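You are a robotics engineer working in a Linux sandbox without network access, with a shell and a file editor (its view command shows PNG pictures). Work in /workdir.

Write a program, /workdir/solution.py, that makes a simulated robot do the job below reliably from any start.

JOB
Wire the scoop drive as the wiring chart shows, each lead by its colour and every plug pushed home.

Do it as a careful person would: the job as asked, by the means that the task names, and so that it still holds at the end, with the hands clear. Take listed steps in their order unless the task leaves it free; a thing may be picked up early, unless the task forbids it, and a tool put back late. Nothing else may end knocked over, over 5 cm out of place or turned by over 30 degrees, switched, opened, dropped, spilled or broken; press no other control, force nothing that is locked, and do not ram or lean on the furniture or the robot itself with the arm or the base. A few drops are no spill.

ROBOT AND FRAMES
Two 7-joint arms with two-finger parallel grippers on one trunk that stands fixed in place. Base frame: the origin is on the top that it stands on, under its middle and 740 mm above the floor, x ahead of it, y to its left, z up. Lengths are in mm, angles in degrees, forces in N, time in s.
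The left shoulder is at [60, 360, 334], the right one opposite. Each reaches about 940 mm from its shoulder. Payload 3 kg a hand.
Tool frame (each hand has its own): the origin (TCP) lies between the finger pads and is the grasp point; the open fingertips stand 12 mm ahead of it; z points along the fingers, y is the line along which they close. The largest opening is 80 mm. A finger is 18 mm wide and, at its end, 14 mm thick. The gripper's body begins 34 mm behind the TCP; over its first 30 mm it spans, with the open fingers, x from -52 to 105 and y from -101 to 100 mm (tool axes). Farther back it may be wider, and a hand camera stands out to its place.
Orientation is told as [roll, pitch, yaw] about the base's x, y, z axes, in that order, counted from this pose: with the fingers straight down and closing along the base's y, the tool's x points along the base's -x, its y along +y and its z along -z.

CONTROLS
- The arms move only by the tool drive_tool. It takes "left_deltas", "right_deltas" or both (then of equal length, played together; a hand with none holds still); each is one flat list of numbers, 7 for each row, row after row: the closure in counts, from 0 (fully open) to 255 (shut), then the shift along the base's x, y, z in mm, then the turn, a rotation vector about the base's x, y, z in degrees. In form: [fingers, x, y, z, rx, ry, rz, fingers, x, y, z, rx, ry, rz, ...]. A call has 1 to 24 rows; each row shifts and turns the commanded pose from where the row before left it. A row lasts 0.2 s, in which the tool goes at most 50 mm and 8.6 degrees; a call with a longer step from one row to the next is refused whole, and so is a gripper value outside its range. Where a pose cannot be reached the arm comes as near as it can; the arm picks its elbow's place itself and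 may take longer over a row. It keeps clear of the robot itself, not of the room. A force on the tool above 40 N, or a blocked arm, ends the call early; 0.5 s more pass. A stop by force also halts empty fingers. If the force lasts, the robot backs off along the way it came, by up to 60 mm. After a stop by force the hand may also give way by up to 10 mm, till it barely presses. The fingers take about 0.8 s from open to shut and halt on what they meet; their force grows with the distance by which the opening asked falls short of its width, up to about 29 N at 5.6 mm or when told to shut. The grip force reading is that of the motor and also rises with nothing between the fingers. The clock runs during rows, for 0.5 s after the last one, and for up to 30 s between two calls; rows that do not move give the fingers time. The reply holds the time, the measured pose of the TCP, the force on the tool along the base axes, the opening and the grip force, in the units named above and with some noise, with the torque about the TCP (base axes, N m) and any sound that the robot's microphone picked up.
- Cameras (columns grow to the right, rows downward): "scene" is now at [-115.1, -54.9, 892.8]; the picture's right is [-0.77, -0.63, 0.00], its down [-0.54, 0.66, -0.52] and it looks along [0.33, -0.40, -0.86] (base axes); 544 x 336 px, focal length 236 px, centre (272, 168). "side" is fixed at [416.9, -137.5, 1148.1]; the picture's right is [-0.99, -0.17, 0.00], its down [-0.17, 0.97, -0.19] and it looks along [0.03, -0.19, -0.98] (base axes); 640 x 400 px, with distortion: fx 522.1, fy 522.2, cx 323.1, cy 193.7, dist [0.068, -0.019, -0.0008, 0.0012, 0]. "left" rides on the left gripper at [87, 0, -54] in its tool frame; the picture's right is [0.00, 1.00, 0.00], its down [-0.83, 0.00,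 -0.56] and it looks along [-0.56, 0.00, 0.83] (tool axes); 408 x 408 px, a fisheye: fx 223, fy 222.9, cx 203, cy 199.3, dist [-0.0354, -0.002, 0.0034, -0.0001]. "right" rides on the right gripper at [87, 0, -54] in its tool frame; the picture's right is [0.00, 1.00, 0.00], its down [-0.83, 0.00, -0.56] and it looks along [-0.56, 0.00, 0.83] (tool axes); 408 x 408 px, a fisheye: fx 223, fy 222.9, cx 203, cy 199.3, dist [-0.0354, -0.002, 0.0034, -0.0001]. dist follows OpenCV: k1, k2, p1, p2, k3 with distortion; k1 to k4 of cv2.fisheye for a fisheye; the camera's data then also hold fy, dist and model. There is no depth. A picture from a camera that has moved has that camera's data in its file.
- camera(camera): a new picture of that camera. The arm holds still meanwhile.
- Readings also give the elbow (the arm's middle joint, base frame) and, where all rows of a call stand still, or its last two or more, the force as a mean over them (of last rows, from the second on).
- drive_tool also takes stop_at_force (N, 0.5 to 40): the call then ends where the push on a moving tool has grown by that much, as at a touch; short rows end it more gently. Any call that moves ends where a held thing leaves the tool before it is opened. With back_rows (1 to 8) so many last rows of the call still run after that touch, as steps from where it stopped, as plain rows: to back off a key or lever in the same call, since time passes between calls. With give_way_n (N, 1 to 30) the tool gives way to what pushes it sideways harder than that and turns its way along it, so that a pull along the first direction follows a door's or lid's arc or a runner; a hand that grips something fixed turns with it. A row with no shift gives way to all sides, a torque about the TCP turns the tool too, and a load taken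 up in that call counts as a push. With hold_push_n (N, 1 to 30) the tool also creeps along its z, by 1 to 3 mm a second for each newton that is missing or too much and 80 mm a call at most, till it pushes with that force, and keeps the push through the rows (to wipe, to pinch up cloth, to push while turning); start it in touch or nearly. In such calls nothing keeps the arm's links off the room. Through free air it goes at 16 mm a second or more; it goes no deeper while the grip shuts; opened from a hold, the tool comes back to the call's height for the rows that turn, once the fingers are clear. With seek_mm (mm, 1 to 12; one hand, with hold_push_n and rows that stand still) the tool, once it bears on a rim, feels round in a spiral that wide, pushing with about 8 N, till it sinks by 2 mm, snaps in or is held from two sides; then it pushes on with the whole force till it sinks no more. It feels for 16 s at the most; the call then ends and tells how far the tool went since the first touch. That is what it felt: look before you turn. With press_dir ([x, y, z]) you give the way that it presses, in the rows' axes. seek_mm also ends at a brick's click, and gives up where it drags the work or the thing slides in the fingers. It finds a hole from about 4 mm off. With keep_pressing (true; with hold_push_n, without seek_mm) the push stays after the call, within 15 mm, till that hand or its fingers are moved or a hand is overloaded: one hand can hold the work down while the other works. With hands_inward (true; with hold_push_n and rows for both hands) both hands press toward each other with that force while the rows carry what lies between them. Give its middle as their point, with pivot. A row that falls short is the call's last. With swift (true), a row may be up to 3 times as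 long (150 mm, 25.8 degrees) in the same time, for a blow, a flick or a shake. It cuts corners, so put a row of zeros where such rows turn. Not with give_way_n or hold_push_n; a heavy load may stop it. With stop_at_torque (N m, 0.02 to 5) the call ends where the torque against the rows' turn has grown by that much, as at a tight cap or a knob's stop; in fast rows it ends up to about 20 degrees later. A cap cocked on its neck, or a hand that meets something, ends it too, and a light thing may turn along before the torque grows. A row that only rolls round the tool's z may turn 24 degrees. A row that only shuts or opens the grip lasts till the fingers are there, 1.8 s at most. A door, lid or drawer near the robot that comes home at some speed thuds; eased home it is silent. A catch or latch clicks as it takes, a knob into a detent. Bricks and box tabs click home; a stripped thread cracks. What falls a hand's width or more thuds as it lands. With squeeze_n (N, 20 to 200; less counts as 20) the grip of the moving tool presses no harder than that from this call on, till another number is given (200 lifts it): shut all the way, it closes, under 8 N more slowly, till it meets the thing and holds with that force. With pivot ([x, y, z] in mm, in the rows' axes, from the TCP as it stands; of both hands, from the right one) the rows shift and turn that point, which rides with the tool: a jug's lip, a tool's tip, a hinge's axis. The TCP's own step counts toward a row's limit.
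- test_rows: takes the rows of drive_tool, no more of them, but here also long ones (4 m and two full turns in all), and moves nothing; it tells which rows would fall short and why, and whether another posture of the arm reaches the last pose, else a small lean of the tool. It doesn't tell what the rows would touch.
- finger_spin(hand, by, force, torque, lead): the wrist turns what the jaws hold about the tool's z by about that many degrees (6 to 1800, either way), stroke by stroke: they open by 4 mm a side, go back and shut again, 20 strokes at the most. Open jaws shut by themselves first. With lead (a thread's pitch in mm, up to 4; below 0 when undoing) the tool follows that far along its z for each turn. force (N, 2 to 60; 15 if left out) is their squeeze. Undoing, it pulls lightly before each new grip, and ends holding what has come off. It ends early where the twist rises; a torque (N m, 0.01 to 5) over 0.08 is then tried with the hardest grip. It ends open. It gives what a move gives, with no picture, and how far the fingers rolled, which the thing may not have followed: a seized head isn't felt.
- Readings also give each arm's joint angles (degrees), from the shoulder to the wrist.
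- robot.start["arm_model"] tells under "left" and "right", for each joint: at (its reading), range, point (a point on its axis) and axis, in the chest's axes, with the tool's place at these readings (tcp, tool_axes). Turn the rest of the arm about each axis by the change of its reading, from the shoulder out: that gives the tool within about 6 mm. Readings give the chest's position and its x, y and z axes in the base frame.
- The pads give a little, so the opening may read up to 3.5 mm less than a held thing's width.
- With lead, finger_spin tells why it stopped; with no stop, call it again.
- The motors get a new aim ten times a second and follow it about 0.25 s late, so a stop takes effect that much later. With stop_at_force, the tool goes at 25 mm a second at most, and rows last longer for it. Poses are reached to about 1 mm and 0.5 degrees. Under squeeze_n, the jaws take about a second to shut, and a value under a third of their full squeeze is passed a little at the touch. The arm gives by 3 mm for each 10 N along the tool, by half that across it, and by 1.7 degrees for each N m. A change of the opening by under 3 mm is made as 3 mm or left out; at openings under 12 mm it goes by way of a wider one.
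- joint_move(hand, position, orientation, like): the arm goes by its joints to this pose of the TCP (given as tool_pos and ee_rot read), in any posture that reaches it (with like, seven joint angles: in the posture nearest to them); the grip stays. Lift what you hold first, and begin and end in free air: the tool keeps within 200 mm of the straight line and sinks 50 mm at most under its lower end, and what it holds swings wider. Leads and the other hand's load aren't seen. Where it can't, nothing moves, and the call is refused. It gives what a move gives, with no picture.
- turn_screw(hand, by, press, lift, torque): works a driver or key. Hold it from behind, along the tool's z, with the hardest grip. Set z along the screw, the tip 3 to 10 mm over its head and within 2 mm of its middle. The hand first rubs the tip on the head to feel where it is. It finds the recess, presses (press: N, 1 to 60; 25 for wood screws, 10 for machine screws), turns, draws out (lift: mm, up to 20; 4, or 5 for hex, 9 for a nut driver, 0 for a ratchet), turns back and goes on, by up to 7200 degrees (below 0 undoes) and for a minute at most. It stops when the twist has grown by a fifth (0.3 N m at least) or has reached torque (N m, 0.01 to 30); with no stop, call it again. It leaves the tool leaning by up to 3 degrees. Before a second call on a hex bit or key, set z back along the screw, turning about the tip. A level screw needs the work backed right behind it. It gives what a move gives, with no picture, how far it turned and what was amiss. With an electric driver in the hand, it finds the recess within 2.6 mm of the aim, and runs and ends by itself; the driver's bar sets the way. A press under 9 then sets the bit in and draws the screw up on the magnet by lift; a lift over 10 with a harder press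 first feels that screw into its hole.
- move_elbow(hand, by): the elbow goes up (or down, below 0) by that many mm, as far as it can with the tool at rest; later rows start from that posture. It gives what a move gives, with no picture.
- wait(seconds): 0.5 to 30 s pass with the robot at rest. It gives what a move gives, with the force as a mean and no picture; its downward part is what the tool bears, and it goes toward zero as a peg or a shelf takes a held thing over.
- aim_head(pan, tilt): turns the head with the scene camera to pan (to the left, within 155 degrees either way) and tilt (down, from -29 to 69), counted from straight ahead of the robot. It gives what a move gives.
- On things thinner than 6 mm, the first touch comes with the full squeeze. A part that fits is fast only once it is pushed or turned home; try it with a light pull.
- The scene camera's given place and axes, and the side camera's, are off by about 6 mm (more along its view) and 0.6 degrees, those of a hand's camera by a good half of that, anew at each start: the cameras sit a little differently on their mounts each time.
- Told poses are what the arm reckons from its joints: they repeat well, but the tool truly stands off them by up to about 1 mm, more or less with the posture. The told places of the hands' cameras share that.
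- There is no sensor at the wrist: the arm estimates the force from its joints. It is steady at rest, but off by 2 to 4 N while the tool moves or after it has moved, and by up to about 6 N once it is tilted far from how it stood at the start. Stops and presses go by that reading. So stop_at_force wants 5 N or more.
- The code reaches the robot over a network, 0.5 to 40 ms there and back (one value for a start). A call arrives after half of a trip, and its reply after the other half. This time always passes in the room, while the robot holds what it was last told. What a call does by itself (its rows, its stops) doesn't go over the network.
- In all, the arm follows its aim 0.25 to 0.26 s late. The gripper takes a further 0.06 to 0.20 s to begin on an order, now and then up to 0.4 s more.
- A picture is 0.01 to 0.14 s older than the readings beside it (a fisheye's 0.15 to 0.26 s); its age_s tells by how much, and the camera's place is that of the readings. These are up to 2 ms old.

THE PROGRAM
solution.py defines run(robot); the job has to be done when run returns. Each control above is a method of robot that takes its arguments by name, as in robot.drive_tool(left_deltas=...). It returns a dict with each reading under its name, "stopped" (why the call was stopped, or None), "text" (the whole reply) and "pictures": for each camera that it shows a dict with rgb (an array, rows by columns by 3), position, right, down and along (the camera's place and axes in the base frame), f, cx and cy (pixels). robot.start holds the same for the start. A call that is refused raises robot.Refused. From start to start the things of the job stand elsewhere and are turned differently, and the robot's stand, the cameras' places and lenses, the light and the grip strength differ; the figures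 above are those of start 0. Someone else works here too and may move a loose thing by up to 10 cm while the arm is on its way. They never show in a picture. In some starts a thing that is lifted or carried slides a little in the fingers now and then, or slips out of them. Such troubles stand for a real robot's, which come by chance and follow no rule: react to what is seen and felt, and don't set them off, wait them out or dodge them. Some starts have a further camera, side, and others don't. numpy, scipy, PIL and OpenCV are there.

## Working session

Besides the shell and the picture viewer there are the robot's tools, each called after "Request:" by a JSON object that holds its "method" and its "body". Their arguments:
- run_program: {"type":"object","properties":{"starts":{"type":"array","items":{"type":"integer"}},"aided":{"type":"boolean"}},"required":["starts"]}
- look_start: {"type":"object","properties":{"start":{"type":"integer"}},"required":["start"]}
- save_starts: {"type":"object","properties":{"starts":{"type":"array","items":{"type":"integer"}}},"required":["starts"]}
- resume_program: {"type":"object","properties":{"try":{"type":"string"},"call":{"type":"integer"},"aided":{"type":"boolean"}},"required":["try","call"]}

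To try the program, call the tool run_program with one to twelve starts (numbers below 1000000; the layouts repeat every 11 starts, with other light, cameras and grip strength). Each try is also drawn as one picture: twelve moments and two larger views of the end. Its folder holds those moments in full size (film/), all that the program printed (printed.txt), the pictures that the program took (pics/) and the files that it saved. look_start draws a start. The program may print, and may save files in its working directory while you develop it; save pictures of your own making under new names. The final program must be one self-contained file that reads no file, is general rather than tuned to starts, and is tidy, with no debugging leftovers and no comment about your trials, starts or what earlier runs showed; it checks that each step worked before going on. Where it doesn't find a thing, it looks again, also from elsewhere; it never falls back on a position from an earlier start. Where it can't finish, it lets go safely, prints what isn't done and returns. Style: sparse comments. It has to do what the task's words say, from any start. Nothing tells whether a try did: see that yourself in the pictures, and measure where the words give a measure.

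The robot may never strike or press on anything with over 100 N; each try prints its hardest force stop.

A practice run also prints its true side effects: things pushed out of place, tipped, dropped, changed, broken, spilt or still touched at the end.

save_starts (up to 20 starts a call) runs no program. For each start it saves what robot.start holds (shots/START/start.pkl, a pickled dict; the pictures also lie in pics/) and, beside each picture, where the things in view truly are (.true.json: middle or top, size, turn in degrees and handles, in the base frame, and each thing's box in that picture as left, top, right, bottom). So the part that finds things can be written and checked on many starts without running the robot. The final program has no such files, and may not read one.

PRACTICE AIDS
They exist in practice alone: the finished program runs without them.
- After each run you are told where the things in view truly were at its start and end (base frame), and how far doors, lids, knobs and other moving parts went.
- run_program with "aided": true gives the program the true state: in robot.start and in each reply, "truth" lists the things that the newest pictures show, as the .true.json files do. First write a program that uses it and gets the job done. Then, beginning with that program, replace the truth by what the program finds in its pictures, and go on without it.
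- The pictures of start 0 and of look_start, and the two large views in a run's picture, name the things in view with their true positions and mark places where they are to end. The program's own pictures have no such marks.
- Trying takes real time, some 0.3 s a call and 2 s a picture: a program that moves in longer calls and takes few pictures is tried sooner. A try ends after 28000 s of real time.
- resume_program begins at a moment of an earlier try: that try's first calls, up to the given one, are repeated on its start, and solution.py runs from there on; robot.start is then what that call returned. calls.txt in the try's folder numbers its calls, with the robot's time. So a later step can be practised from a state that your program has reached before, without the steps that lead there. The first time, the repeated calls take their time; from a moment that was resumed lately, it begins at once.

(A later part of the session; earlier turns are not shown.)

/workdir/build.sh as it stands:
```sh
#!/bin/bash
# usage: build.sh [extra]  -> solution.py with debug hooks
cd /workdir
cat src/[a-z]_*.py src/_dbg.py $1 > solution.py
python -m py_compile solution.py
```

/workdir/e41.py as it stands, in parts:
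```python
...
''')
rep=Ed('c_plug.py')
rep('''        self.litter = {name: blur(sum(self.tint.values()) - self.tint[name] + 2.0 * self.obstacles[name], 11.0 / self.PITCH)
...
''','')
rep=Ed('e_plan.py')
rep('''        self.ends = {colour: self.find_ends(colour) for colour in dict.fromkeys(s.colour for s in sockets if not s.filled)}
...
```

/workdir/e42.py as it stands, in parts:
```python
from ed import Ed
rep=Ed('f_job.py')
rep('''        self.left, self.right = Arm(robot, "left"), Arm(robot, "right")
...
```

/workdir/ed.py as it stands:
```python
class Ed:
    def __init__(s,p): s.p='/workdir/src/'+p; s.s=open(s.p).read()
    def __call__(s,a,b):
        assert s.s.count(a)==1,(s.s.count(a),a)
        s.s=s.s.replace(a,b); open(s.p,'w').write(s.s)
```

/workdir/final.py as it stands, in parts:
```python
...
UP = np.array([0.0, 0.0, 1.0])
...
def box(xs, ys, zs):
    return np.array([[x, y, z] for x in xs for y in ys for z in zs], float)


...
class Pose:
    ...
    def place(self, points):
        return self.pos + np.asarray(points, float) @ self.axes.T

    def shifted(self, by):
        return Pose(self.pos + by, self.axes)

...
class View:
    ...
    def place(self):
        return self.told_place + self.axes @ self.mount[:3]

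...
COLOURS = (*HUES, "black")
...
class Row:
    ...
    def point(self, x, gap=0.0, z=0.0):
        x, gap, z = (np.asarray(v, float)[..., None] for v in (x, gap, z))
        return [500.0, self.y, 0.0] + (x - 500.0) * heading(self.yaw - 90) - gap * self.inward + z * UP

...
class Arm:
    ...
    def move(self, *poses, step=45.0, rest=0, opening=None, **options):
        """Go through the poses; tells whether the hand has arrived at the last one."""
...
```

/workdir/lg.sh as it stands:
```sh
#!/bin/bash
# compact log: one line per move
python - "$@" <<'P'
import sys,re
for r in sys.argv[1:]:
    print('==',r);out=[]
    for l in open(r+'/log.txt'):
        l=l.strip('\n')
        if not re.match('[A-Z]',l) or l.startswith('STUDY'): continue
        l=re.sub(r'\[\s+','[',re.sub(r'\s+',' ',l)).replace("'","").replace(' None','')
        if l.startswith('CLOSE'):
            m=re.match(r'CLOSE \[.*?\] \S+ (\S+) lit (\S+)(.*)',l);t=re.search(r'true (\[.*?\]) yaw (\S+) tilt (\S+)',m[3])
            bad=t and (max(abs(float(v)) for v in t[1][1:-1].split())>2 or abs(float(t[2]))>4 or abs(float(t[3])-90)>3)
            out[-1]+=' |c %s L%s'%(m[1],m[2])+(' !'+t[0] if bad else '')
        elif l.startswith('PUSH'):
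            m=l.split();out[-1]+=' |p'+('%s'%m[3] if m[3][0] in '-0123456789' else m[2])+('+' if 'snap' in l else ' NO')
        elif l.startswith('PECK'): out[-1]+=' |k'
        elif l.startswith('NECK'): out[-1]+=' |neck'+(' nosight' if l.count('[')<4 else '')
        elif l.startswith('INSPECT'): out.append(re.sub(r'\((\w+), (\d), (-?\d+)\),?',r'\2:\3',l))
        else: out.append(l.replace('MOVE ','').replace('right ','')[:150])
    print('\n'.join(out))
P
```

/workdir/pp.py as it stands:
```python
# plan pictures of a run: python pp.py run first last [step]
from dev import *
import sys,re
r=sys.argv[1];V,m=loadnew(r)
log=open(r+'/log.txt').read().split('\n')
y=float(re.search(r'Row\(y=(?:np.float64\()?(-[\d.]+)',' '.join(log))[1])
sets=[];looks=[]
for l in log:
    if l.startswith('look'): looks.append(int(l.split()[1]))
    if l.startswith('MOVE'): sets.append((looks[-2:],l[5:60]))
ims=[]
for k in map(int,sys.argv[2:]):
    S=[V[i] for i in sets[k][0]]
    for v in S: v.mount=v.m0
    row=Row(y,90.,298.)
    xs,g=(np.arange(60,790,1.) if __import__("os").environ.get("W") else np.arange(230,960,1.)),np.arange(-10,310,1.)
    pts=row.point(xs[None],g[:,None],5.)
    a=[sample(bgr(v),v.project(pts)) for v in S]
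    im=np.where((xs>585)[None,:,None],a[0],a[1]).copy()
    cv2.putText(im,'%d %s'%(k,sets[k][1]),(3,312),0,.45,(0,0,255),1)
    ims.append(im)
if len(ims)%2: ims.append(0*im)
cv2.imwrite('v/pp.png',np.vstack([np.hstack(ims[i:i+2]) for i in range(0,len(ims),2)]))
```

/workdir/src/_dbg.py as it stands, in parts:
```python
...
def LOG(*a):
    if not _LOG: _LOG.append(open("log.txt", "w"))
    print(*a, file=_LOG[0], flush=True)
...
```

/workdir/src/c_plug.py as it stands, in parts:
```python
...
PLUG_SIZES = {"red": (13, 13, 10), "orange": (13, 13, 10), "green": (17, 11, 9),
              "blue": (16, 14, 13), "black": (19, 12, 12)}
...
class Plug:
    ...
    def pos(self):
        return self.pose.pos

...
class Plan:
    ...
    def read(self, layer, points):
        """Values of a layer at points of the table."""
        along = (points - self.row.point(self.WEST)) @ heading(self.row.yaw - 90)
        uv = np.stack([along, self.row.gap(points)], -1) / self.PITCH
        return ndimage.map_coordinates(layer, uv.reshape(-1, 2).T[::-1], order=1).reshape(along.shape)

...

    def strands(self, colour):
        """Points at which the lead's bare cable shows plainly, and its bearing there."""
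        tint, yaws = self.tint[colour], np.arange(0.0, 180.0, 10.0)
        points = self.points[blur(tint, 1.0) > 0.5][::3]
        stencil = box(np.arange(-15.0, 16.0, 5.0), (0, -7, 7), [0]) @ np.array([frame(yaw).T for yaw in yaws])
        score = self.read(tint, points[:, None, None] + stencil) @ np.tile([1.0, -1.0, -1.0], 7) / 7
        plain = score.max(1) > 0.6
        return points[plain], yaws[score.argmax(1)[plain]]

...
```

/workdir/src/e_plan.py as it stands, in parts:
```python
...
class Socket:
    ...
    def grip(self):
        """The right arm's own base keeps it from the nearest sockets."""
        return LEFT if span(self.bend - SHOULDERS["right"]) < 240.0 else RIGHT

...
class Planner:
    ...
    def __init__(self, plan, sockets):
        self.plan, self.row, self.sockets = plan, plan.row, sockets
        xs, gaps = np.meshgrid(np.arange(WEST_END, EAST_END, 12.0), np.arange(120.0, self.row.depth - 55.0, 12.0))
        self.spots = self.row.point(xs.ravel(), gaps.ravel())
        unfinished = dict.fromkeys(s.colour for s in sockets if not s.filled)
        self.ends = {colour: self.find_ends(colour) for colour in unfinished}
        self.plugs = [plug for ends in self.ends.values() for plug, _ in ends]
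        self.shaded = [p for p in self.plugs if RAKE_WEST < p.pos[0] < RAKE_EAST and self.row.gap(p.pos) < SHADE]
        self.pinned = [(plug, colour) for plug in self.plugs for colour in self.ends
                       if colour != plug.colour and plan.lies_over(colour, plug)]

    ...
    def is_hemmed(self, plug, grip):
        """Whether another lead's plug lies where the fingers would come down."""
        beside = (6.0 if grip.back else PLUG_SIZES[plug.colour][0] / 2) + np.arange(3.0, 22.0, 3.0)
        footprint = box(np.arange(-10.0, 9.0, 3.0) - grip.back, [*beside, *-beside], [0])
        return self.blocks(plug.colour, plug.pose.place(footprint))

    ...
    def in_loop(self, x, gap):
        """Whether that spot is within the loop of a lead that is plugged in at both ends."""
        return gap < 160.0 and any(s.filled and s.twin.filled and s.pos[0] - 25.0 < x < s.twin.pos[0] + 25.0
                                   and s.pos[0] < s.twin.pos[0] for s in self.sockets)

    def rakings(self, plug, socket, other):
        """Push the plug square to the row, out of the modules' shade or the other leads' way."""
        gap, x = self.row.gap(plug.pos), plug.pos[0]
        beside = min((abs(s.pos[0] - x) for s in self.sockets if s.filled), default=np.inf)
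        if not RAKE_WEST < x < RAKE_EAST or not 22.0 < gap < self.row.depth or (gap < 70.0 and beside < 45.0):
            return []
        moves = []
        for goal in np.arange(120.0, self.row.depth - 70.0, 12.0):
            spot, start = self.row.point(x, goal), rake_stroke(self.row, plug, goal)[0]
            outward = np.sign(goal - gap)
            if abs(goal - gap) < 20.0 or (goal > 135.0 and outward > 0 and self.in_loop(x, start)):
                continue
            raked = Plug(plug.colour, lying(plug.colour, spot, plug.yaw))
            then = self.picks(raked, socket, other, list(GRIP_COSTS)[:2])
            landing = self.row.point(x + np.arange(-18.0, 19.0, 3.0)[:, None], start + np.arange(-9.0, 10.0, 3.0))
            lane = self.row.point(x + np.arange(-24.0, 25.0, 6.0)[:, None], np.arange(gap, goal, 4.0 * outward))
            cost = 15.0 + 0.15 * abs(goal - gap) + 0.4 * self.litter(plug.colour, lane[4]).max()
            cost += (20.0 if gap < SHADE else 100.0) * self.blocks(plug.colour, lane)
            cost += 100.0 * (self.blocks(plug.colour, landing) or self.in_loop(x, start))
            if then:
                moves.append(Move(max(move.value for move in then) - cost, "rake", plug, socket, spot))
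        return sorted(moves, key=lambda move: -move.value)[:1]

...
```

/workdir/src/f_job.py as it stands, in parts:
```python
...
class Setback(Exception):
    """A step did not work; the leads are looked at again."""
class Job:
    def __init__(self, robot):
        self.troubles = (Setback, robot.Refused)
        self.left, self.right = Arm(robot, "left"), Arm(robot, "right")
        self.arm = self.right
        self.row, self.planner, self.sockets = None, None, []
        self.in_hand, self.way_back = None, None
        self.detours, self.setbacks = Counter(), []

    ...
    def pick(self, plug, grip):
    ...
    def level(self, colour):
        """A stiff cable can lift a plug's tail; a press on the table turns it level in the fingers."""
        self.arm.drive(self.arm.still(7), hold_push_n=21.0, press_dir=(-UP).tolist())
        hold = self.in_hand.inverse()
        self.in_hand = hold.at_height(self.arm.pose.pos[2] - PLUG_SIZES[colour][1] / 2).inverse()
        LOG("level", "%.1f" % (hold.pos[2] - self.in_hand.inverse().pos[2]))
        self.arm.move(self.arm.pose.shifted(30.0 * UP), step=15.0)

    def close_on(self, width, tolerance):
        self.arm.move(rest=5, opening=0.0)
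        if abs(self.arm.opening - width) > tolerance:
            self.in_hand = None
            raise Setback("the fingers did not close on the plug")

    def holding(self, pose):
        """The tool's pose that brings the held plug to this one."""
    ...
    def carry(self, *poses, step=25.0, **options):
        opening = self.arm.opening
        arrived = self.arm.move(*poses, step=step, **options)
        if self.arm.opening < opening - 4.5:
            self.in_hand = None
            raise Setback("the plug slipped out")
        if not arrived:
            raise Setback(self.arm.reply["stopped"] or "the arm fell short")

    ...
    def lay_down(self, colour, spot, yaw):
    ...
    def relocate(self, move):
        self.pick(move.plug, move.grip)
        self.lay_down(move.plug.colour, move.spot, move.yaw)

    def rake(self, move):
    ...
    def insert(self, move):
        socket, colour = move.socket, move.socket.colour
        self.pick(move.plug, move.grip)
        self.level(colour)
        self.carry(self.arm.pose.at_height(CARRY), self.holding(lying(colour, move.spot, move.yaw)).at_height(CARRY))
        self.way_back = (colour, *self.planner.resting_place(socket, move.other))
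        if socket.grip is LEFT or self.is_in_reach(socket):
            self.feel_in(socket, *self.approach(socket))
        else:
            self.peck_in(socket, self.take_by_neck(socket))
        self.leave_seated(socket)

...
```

```bash
cd /workdir; grep -n -A34 "MOVE insert red (406" runs/041_start144/log.txt | cut -c1-330;  grep -n -A18 "MOVE insert red (407" runs/041_start133/log.txt | cut -c1-230
```

```text
441:MOVE insert red (406,129,1) right s302 via (406,129,1) v34 None
442-right 16 {} [ 402.5 -278.4  110.6] [0.0, -12.2, 1.3] 31.2 [-1.5, -0.8, 0.8] [-23.  -4.  36. 171.  -9.   0.  21.] None t=636 
443-look 59
444-CLOSE [ 0.3 -0.1  0. ] 3 0.71 lit 6.2 
445-right 2 {} [ 403.8 -279.9   40.2] [0.1, -11.9, 3.8] 20.9 [-3.8, 1.3, -0.3] [-84. -39. 120. 156. 106.  26. -64.] None t=639 
446-right 1 {'stop_at_force': 12} [ 402.6 -279.2   18.3] [0.1, -11.9, 3.8] 20.9 [0.6, 0.7, 0.4] [-86. -44. 124. 154. 112.  29. -66.] None t=641 
447-right 5 {} [ 402.6 -279.2   18.3] [0.1, -11.9, 3.8] 12.2 [0.1, 0.4, 0.3] [-86. -44. 124. 154. 112.  29. -66.] None t=643 
448-right 7 {'hold_push_n': 21.0, 'press_dir': [-0.0, -0.0, -1.0]} [ 402.8 -279.5   17.8] [0.0, -12.5, 3.7] 12.2 [-3.0, 2.9, 20.3] [-86. -44. 124. 154. 113.  29. -67.] None t=645 
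449-level 0.3
450-right 2 {} [ 402.3 -279.2   40.1] [0.3, -12.1, 3.7] 12.2 [-0.8, 1.0, 0.2] [-82. -40. 120. 156. 107.  27. -64.] None t=646 
451-right 3 {} [ 402.9 -279.2   75.6] [-0.3, -12.1, 1.1] 12.2 [-0.2, 1.3, 2.0] [-76. -31. 111. 159.  94.  21. -53.] None t=647 
452-test [ 302.3 -163.7   45.4] every row is in reach
453-right 11 {} [ 302.4 -245.6   73.9] [-0.1, -12.0, 90.1] 12.2 [-1.3, 0.2, -0.1] [ -47.  -20.   87.  172.   89.   29. -135.] None t=650 
454-right 7 {} [ 302.8 -193.1   45. ] [0.1, -13.2, 90.0] 12.2 [-0.5, -0.9, 0.6] [ -63.  -25.  113.  164.  101.   32. -136.] None t=652 
455-angles (0.0, 1.5)
456-right 2 {} [ 301.5 -180.2   44.6] [-0.1, -13.6, 90.1] 12.2 [-2.2, 0.9, 1.2] [ -62.  -26.  114.  164.  102.   32. -135.] None t=652 
457-right 10 {'hold_push_n': 26.0, 'press_dir': [-0.001300483359780785, 0.9999991543711579, 0.0], 'seek_mm': 4} [ 302.2 -169.    46.9] [0.0, -9.8, 89.7] 12.2 [-1.3, -0.3, -0.9] [ -60.  -27.  115.  162.   97.   29. -126.] stopped in row 10 (right hand): it sank and bears again, or is held from two sides; the commanded pose is now
458-PUSH 26.0 4 2.8 t=658 the right tool went since the first touch: [0.0, 5.9, 1.3] | stopped in row 10 (right hand): it sank and
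459-right 4 {} [ 302.2 -169.    46.9] [0.0, -9.8, 89.7] 17.1 [-1.7, 1.1, -0.6] [ -60.  -27.  115.  162.   97.   29. -126.] None t=660 
460-right 1 {} [ 302.3 -172.4   41.6] [0.0, -16.4, 90.3] 17.1 [-2.2, 0.7, 2.0] [ -64.  -27.  115.  163.  106.   35. -138.] None t=661 
461-right 5 {} [ 302.3 -172.4   41.6] [0.0, -16.5, 90.3] 12.2 [-2.5, 1.1, 2.0] [ -64.  -27.  114.  163.  106.   35. -138.] None t=662 
462-right 3 {} [ 302.  -171.8   43.4] [-0.3, -12.2, 90.1] 12.2 [-1.2, -0.6, 1.8] [ -61.  -27.  115.  163.  101.   31. -131.] None t=664 
463-right 10 {'hold_push_n': 30.0, 'press_dir': [-0.001300483359780785, 0.9999991543711579, 0.0]} [ 302.  -171.2   43.8] [-0.2, -11.1, 89.7] 12.2 [-7.7, -29.9, 5.4] [ -61.  -27.  115.  162.  100.   30. -129.] None t=666 
464-PUSH 30.0 None 4.7 t=666 
465-right 1 {} [ 301.9 -171.2   43.6] [0.1, -11.5, 89.5] 12.2 [-2.5, -15.6, -0.4] [ -61.  -28.  115.  162.  100.   31. -129.] None t=667 
466-right 2 {} [ 302.1 -171.4   43.3] [0.1, -12.3, 89.8] 12.2 [-1.7, 8.5, -1.7] [ -61.  -28.  115.  163.  101.   32. -131.] None t=668 
467-right 2 {} [ 302.4 -183.9   43.6] [-0.1, -11.0, 89.6] 12.2 [-1.3, 0.9, -0.1] [ -61.  -28.  114.  164.  100.   31. -131.] None t=669 
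468-right 1 {} [ 301.8 -181.2   43.3] [0.1, -11.6, 89.6] 12.2 [-1.1, -0.5, 0.1] [ -61.  -28.  114.  163.  101.   32. -131.] None t=670 
469-right 1 {} [ 303.  -179.3   42.7] [0.0, -13.5, 90.2] 12.2 [-1.3, 0.7, 0.9] [ -62.  -28.  114.  163.  102.   33. -134.] None t=670 
470-right 10 {'hold_push_n': 26.0, 'press_dir': [-0.001300483359780785, 0.9999991543711579, 0.0], 'seek_mm': 8} [ 302.1 -173.2   43.7] [-0.1, -11.0, 89.7] 12.2 [-1.2, -0.8, -1.4] [ -60.  -28.  114.  163.  100.   32. -129.] stopped in row 10 (right hand): it sank and bears again, or is held from two sides; the commanded pose is n
471-PUSH 26.0 8 6.7 t=678 the right tool went since the first touch: [-0.2, 3.7, 0.9] | stopped in row 10 (right hand): it sank an
472-right 2 {} [ 301.8 -180.4   43.4] [-0.1, -10.9, 89.7] 12.2 [0.5, 0.3, 0.9] [ -60.  -28.  114.  163.  100.   32. -130.] None t=678 
473-right 1 {} [ 302.8 -180.8   44.4] [0.0, -10.9, 89.7] 12.2 [-0.6, -0.4, 1.6] [ -60.  -28.  113.  163.  100.   32. -130.] None t=679 
474-SETBACK the plug did not click home [ 302.8 -180.8   44.4] 12.2 [ -60.  -28.  113.  163.  100.   32. -130.]
475-right 3 {} [ 302.9 -195.2   44. ] [0.0, -11.0, 89.7] 12.2 [-1.6, 2.5, 0.7] [ -61.  -28.  112.  164.  100.   33. -132.] None t=680 
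166:MOVE insert red (407,173,2) right s303 via (407,173,2) v-6 None
167-right 16 {} [ 403.5 -323.3  110.7] [0.2, -11.8, 2.5] 31.0 [-0.6, 1.7, 1.0] [ -7.  -4.  17. 172.  11.  -0.  -4.] None t=229 stops so far: 1, the hardest at 40 N
168-look 28
169-CLOSE [-1.2 -1.2  0. ] -3 0.67 lit 32.8 
170-right 2 {} [ 402.7 -324.5   40. ] [0.0, -12.2, -0.9] 21.0 [-0.3, 0.2, 1.3] [-89. -39. 119. 157. 108.  27. -68.] None t=232 stops so far: 1, the hardest at 40 N
171-right 1 {'stop_at_force': 12} [ 403.8 -324.3   21.3] [-0.2, -12.2, -0.9] 21.0 [0.1, 0.6, 2.9] [-91. -44. 123. 155. 113.  29. -70.] stopped in row 1 (right hand): the force on the tool changed by as much as was asked; the comma
172-right 1 {'stop_at_force': 12} [ 403.1 -324.9   20.1] [0.0, -11.9, -0.9] 20.8 [3.7, 2.2, 12.2] [-92. -44. 123. 155. 113.  30. -70.] None t=235 stops so far: 1, the hardest at 40 N
173-right 5 {} [ 402.4 -325.3   20.2] [-0.2, -11.8, -0.9] 11.9 [1.0, 0.1, 11.2] [-92. -44. 123. 155. 113.  30. -70.] None t=237 stops so far: 1, the hardest at 40 N
174-right 7 {'hold_push_n': 21.0, 'press_dir': [-0.0, -0.0, -1.0]} [ 402.  -326.1   20. ] [-0.4, -11.8, -0.9] 11.9 [1.1, 0.1, 21.0] [-92. -44. 123. 155. 113.  30. -69.] None t=239 stops so far: 1, the hardest at 40 N
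175-level -1.9
176-right 2 {} [ 401.  -325.5   44.1] [-0.1, -11.9, -1.0] 12.0 [0.3, 0.4, -1.6] [-88. -39. 118. 158. 107.  27. -66.] None t=240 stops so far: 1, the hardest at 40 N
177-right 3 {} [ 405.3 -323.9   75. ] [0.0, -11.8, 2.1] 12.0 [-1.6, 0.8, -1.4] [-82. -31. 109. 160.  96.  23. -64.] None t=241 stops so far: 1, the hardest at 40 N
178-test [ 302.7 -164.    47.6] every row is in reach
179-right 11 {} [ 302.5 -247.4   74.8] [0.3, -12.0, 90.1] 12.0 [2.1, -0.2, -1.0] [ -46.  -21.   87.  172.   88.   30. -134.] None t=243 stops so far: 1, the hardest at 40 N
180-right 7 {} [ 302.8 -192.7   46.8] [-0.2, -13.4, 90.0] 12.0 [-0.4, 0.0, -0.9] [ -61.  -26.  111.  165.  102.   32. -136.] None t=245 stops so far: 1, the hardest at 40 N
181-angles (0.0, 1.5)
182-right 2 {} [ 302.2 -180.1   46.6] [0.2, -13.7, 90.4] 12.0 [0.8, 0.0, -0.7] [ -62.  -25.  113.  164.  101.   32. -134.] None t=246 stops so far: 1, the hardest at 40 N
183-right 10 {'hold_push_n': 26.0, 'press_dir': [-0.0006207023612534588, 0.9999998073642709, 0.0], 'seek_mm': 4} [ 302.4 -166.8   47.6] [-0.1, -10.4, 90.1] 12.0 [1.3, -2.1, -0.8] [ -59.  -27.  114.  162.   97.   30. -126.] stopped
184-PUSH 26.0 4 0.2 t=250 the right tool went since the first touch: [0.0, 8.5, 1.2] | heard: snap | stops so far: 1, the hardest 
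```

```bash
cd /workdir; for s in 133 138; do grep -B6 -A3 "limit at 40" runs/041_start$s/log.txt | grep -v "^   " | cut -c1-240 | head -12; echo; done; python pp.py runs/041_start138 7 8
```

```text
MOVE relocate red (407,174,0) rightRC s303 via (420,144,365) v-50 None
right 16 {} [ 353.1 -323.8  110.1] [-0.1, -12.1, -179.8] 31.0 [0.6, 0.3, -0.3] [  23.   -9.  -17.  167.   -2.   33. -172.] None t=204 
look 25
CLOSE [-0.  3.  0.] 0 0.93 lit 35.7 
right 2 {} [ 353.5 -322.3   36.5] [0.1, -12.0, -179.7] 20.0 [0.9, 0.5, -0.2] [  24.   10.  -14.  165.   14.   18. -184.] None t=205 
right 1 {'stop_at_force': 12} [ 352.8 -322.7   24.7] [0.2, -11.9, -179.8] 20.0 [0.6, 0.5, 2.2] [  22.   13.  -11.  164.   17.   16. -186.] stopped in row 1 (right hand): the force on the tool passed its limit at 40 N (the readings are from 
right 1 {'stop_at_force': 12} [ 352.7 -322.6   24.7] [0.2, -11.9, -179.8] 20.0 [1.9, 0.4, 0.2] [  22.   13.  -11.  164.   17.   16. -186.] stopped in row 1 (right hand): the force on the tool changed by as much as was asked; the commanded p
right 1 {} [ 352.1 -322.6   34. ] [0.2, -11.9, -179.7] 20.0 [1.0, 0.3, -2.2] [  24.   11.  -13.  165.   15.   17. -184.] None t=208 stops so far: 1, the hardest at 40 N
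SETBACK something is in the fingers' way [ 352.1 -322.6   34. ] 20.0 [  24.   11.  -13.  165.   15.   17. -184.]

MOVE rake orange (450,32,15) None s415 via (450,120,0) v-37 None
right 7 {} [ 451.2 -166.7   41.5] [-0.1, -26.0, 90.0] 10.1 [0.2, -0.9, 1.6] [  18.   20.    8.  144.   78.   21. -140.] None t=323 
right 1 {'stop_at_force': 12} [ 450.4 -166.2   19.2] [-0.3, -25.9, 90.2] 10.1 [0.2, 2.2, 6.3] [  17.   24.    9.  142.   83.   20. -145.] None t=324 
right 10 {'stop_at_force': 25} [ 449.  -177.6   15.2] [0.2, -26.1, 90.0] 10.1 [0.2, -1.1, 0.2] [  16.   25.    8.  142.   83.   21. -147.] stopped in row 3 (right hand): the force on the tool passed its limit at 40 N (the readings are from 
SETBACK stopped in row 3 (right hand): the force on the tool passed its limit at 40 N (the readings are from after the stop); the commanded pose is now the measured one [ 449.  -177.6   15.2] 10.1 [  16.   25.    8.  142.   83.   21. -147.]
right 3 {} [ 449.  -177.6   15.2] [0.2, -26.1, 90.0] 19.1 [0.5, -0.3, -0.5] [  16.   25.    8.  142.   83.   21. -147.] None t=327 stops so far: 1, the hardest at 40 N
right 3 {} [ 448.4 -177.9  110.3] [0.2, -26.0, 90.0] 19.1 [-0.2, -0.3, -0.6] [  18.    6.    6.  150.   63.   26. -125.] None t=328 stops so far: 1, the hardest at 40 N
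right 10 {} [ 741.2 -319.2  240. ] [5.0, 9.8, 90.8] 0.0 [-0.1, -0.2, -1.8] [ 17.  33. -15.  86.  -2.  68. -85.] None t=331 stops so far: 1, the hardest at 40 N
```

View /workdir/v/pp.png

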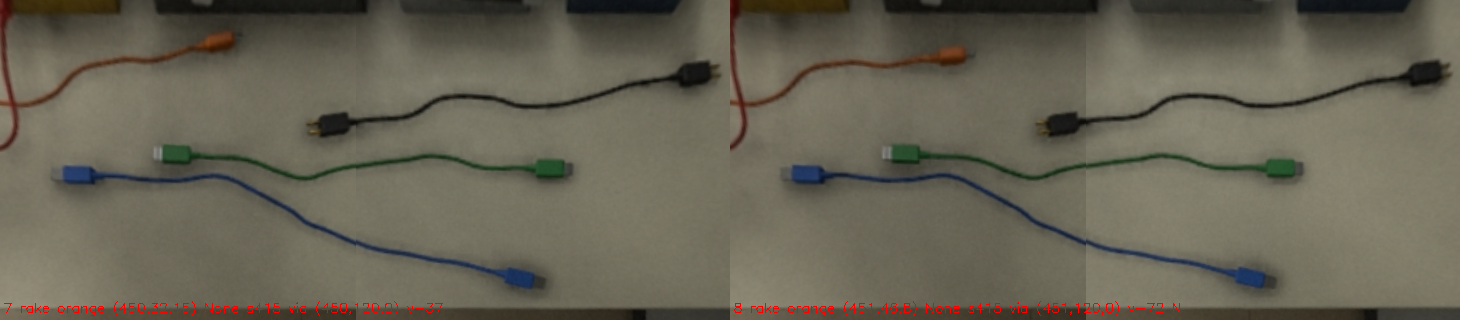

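```bash
cd /workdir; cp -r src old/src_041; cat > e43.py <<'EOF'
from ed import Ed
rep=Ed('c_plug.py')
rep('''    def strands(self, colour):
''','''    def crosses(self, colour, plug):
        """Whether the lead of that colour shows on both sides of the plug's body."""
        beside = PLUG_SIZES[plug.colour][0] / 2 + np.array([5.0, 9.0])
        sides = [plug.pose.place(box(np.arange(-24.0, 27.0, 2.0), side * beside, [0])) for side in (-1, 1)]
        return self.read(self.tint[colour], np.array(sides)).max(1).min() > 0.5

    def strands(self, colour):
''')
rep=Ed('e_plan.py')
rep('''        self.plugs = [plug for ends''','''        self.finished = [colour for colour in COLOURS if colour not in unfinished]
        self.plugs = [plug for ends''')
rep('''        """Whether another lead's plug lies where the fingers would come down."""
''','''        """Whether another plug lies where the fingers would come down, or they would enter a finished loop."""
        if not grip.back and any(self.plan.crosses(colour, plug) for colour in self.finished):
            return True
''')
rep('''    def rakings(self, plug, socket, other):
''','''    def is_at_rim(self, plug):
        """Whether the plug lies at the outer rim of a finished loop, so that its nose may be under it."""
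        x, gap = plug.pos[0], self.row.gap(plug.pos)
        beyond = self.row.point(x + np.arange(-15.0, 16.0, 3.0)[:, None], gap + np.arange(15.0, 55.0, 3.0))
        return self.in_loop(x, gap) and all(self.plan.read(self.plan.tint[c], beyond).max() < 0.5 for c in self.finished)

    def rakings(self, plug, socket, other):
''')
rep=Ed('f_job.py')
rep('''        self.arm.move(self.arm.pose.shifted(30.0 * UP), step=15.0)

''','''
    def lift(self, plug):
        outward = -self.row.inward * self.planner.is_at_rim(plug)
        LOG("RIM" if outward.any() else "free")
        self.carry(*(self.arm.pose.shifted(up * UP + out * outward) for up, out in ((6.0, 22.0), (30.0, 32.0))))

''')
rep('''        self.pick(move.plug, move.grip)
        self.lay_down(''','''        self.pick(move.plug, move.grip)
        self.lift(move.plug)
        self.lay_down(''')
rep('''        self.level(colour)
''','''        self.level(colour)
        self.lift(move.plug)
''')
EOF
python e43.py; grep -n -A8 "def level" src/f_job.py
```

```text
199:    def level(self, colour):
200-        """A stiff cable can lift a plug's tail; a press on the table turns it level in the fingers."""
201-        self.arm.drive(self.arm.still(7), hold_push_n=21.0, press_dir=(-UP).tolist())
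202-        hold = self.in_hand.inverse()
203-        self.in_hand = hold.at_height(self.arm.pose.pos[2] - PLUG_SIZES[colour][1] / 2).inverse()
204-        LOG("level", "%.1f" % (hold.pos[2] - self.in_hand.inverse().pos[2]))
205-
206-    def lift(self, plug):
207-        outward = -self.row.inward * self.planner.is_at_rim(plug)
```

```bash
cd /workdir; cat > e44.py <<'EOF'
from ed import Ed
rep=Ed('f_job.py')
rep('''        self.carry(*(self.arm.pose.shifted(up * UP + out * outward) for up, out in ((6.0, 22.0), (30.0, 32.0))))
''','''        steps = (8.0, 0.0), (10.0, 22.0), (30.0, 32.0)
        self.arm.move(*(self.arm.pose.shifted(up * UP + out * outward) for up, out in steps), step=15.0)
''')
rep('''            raise Setback("the fingers did not close on the plug")
''','''            raise Setback("the fingers did not close on the plug")
        self.held_width = self.arm.opening
''')
rep('''        opening = self.arm.opening
        arrived = self.arm.move(*poses, step=step, **options)
        if self.arm.opening < opening - 4.5:
''','''        arrived = self.arm.move(*poses, step=step, **options)
        if self.arm.opening < self.held_width - 4.5:
''')
rep('''        self.in_hand, self.way_back = None, None
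''','''        self.in_hand, self.held_width, self.way_back = None, 0.0, None
''')
rep=Ed('e_plan.py')
rep('''        return self.in_loop(x, gap) and all(self.plan.read(self.plan.tint[c], beyond).max() < 0.5 for c in self.finished)
''','''        inside = any(self.plan.read(self.plan.tint[colour], beyond).max() > 0.5 for colour in self.finished)
        return self.in_loop(x, gap) and not inside
''')
EOF
python e44.py; sed -i "s/        elif l.startswith('PECK')/        elif l.startswith('RIM'): out[-1]+=' |rim'\n        elif l.startswith('DEPTH'): pass\n        elif l.startswith('PECK')/" lg.sh; ./build.sh; ./tidy.sh
```

```text
unused def relocate
unused def rake
1585 lines; long: [] []
```

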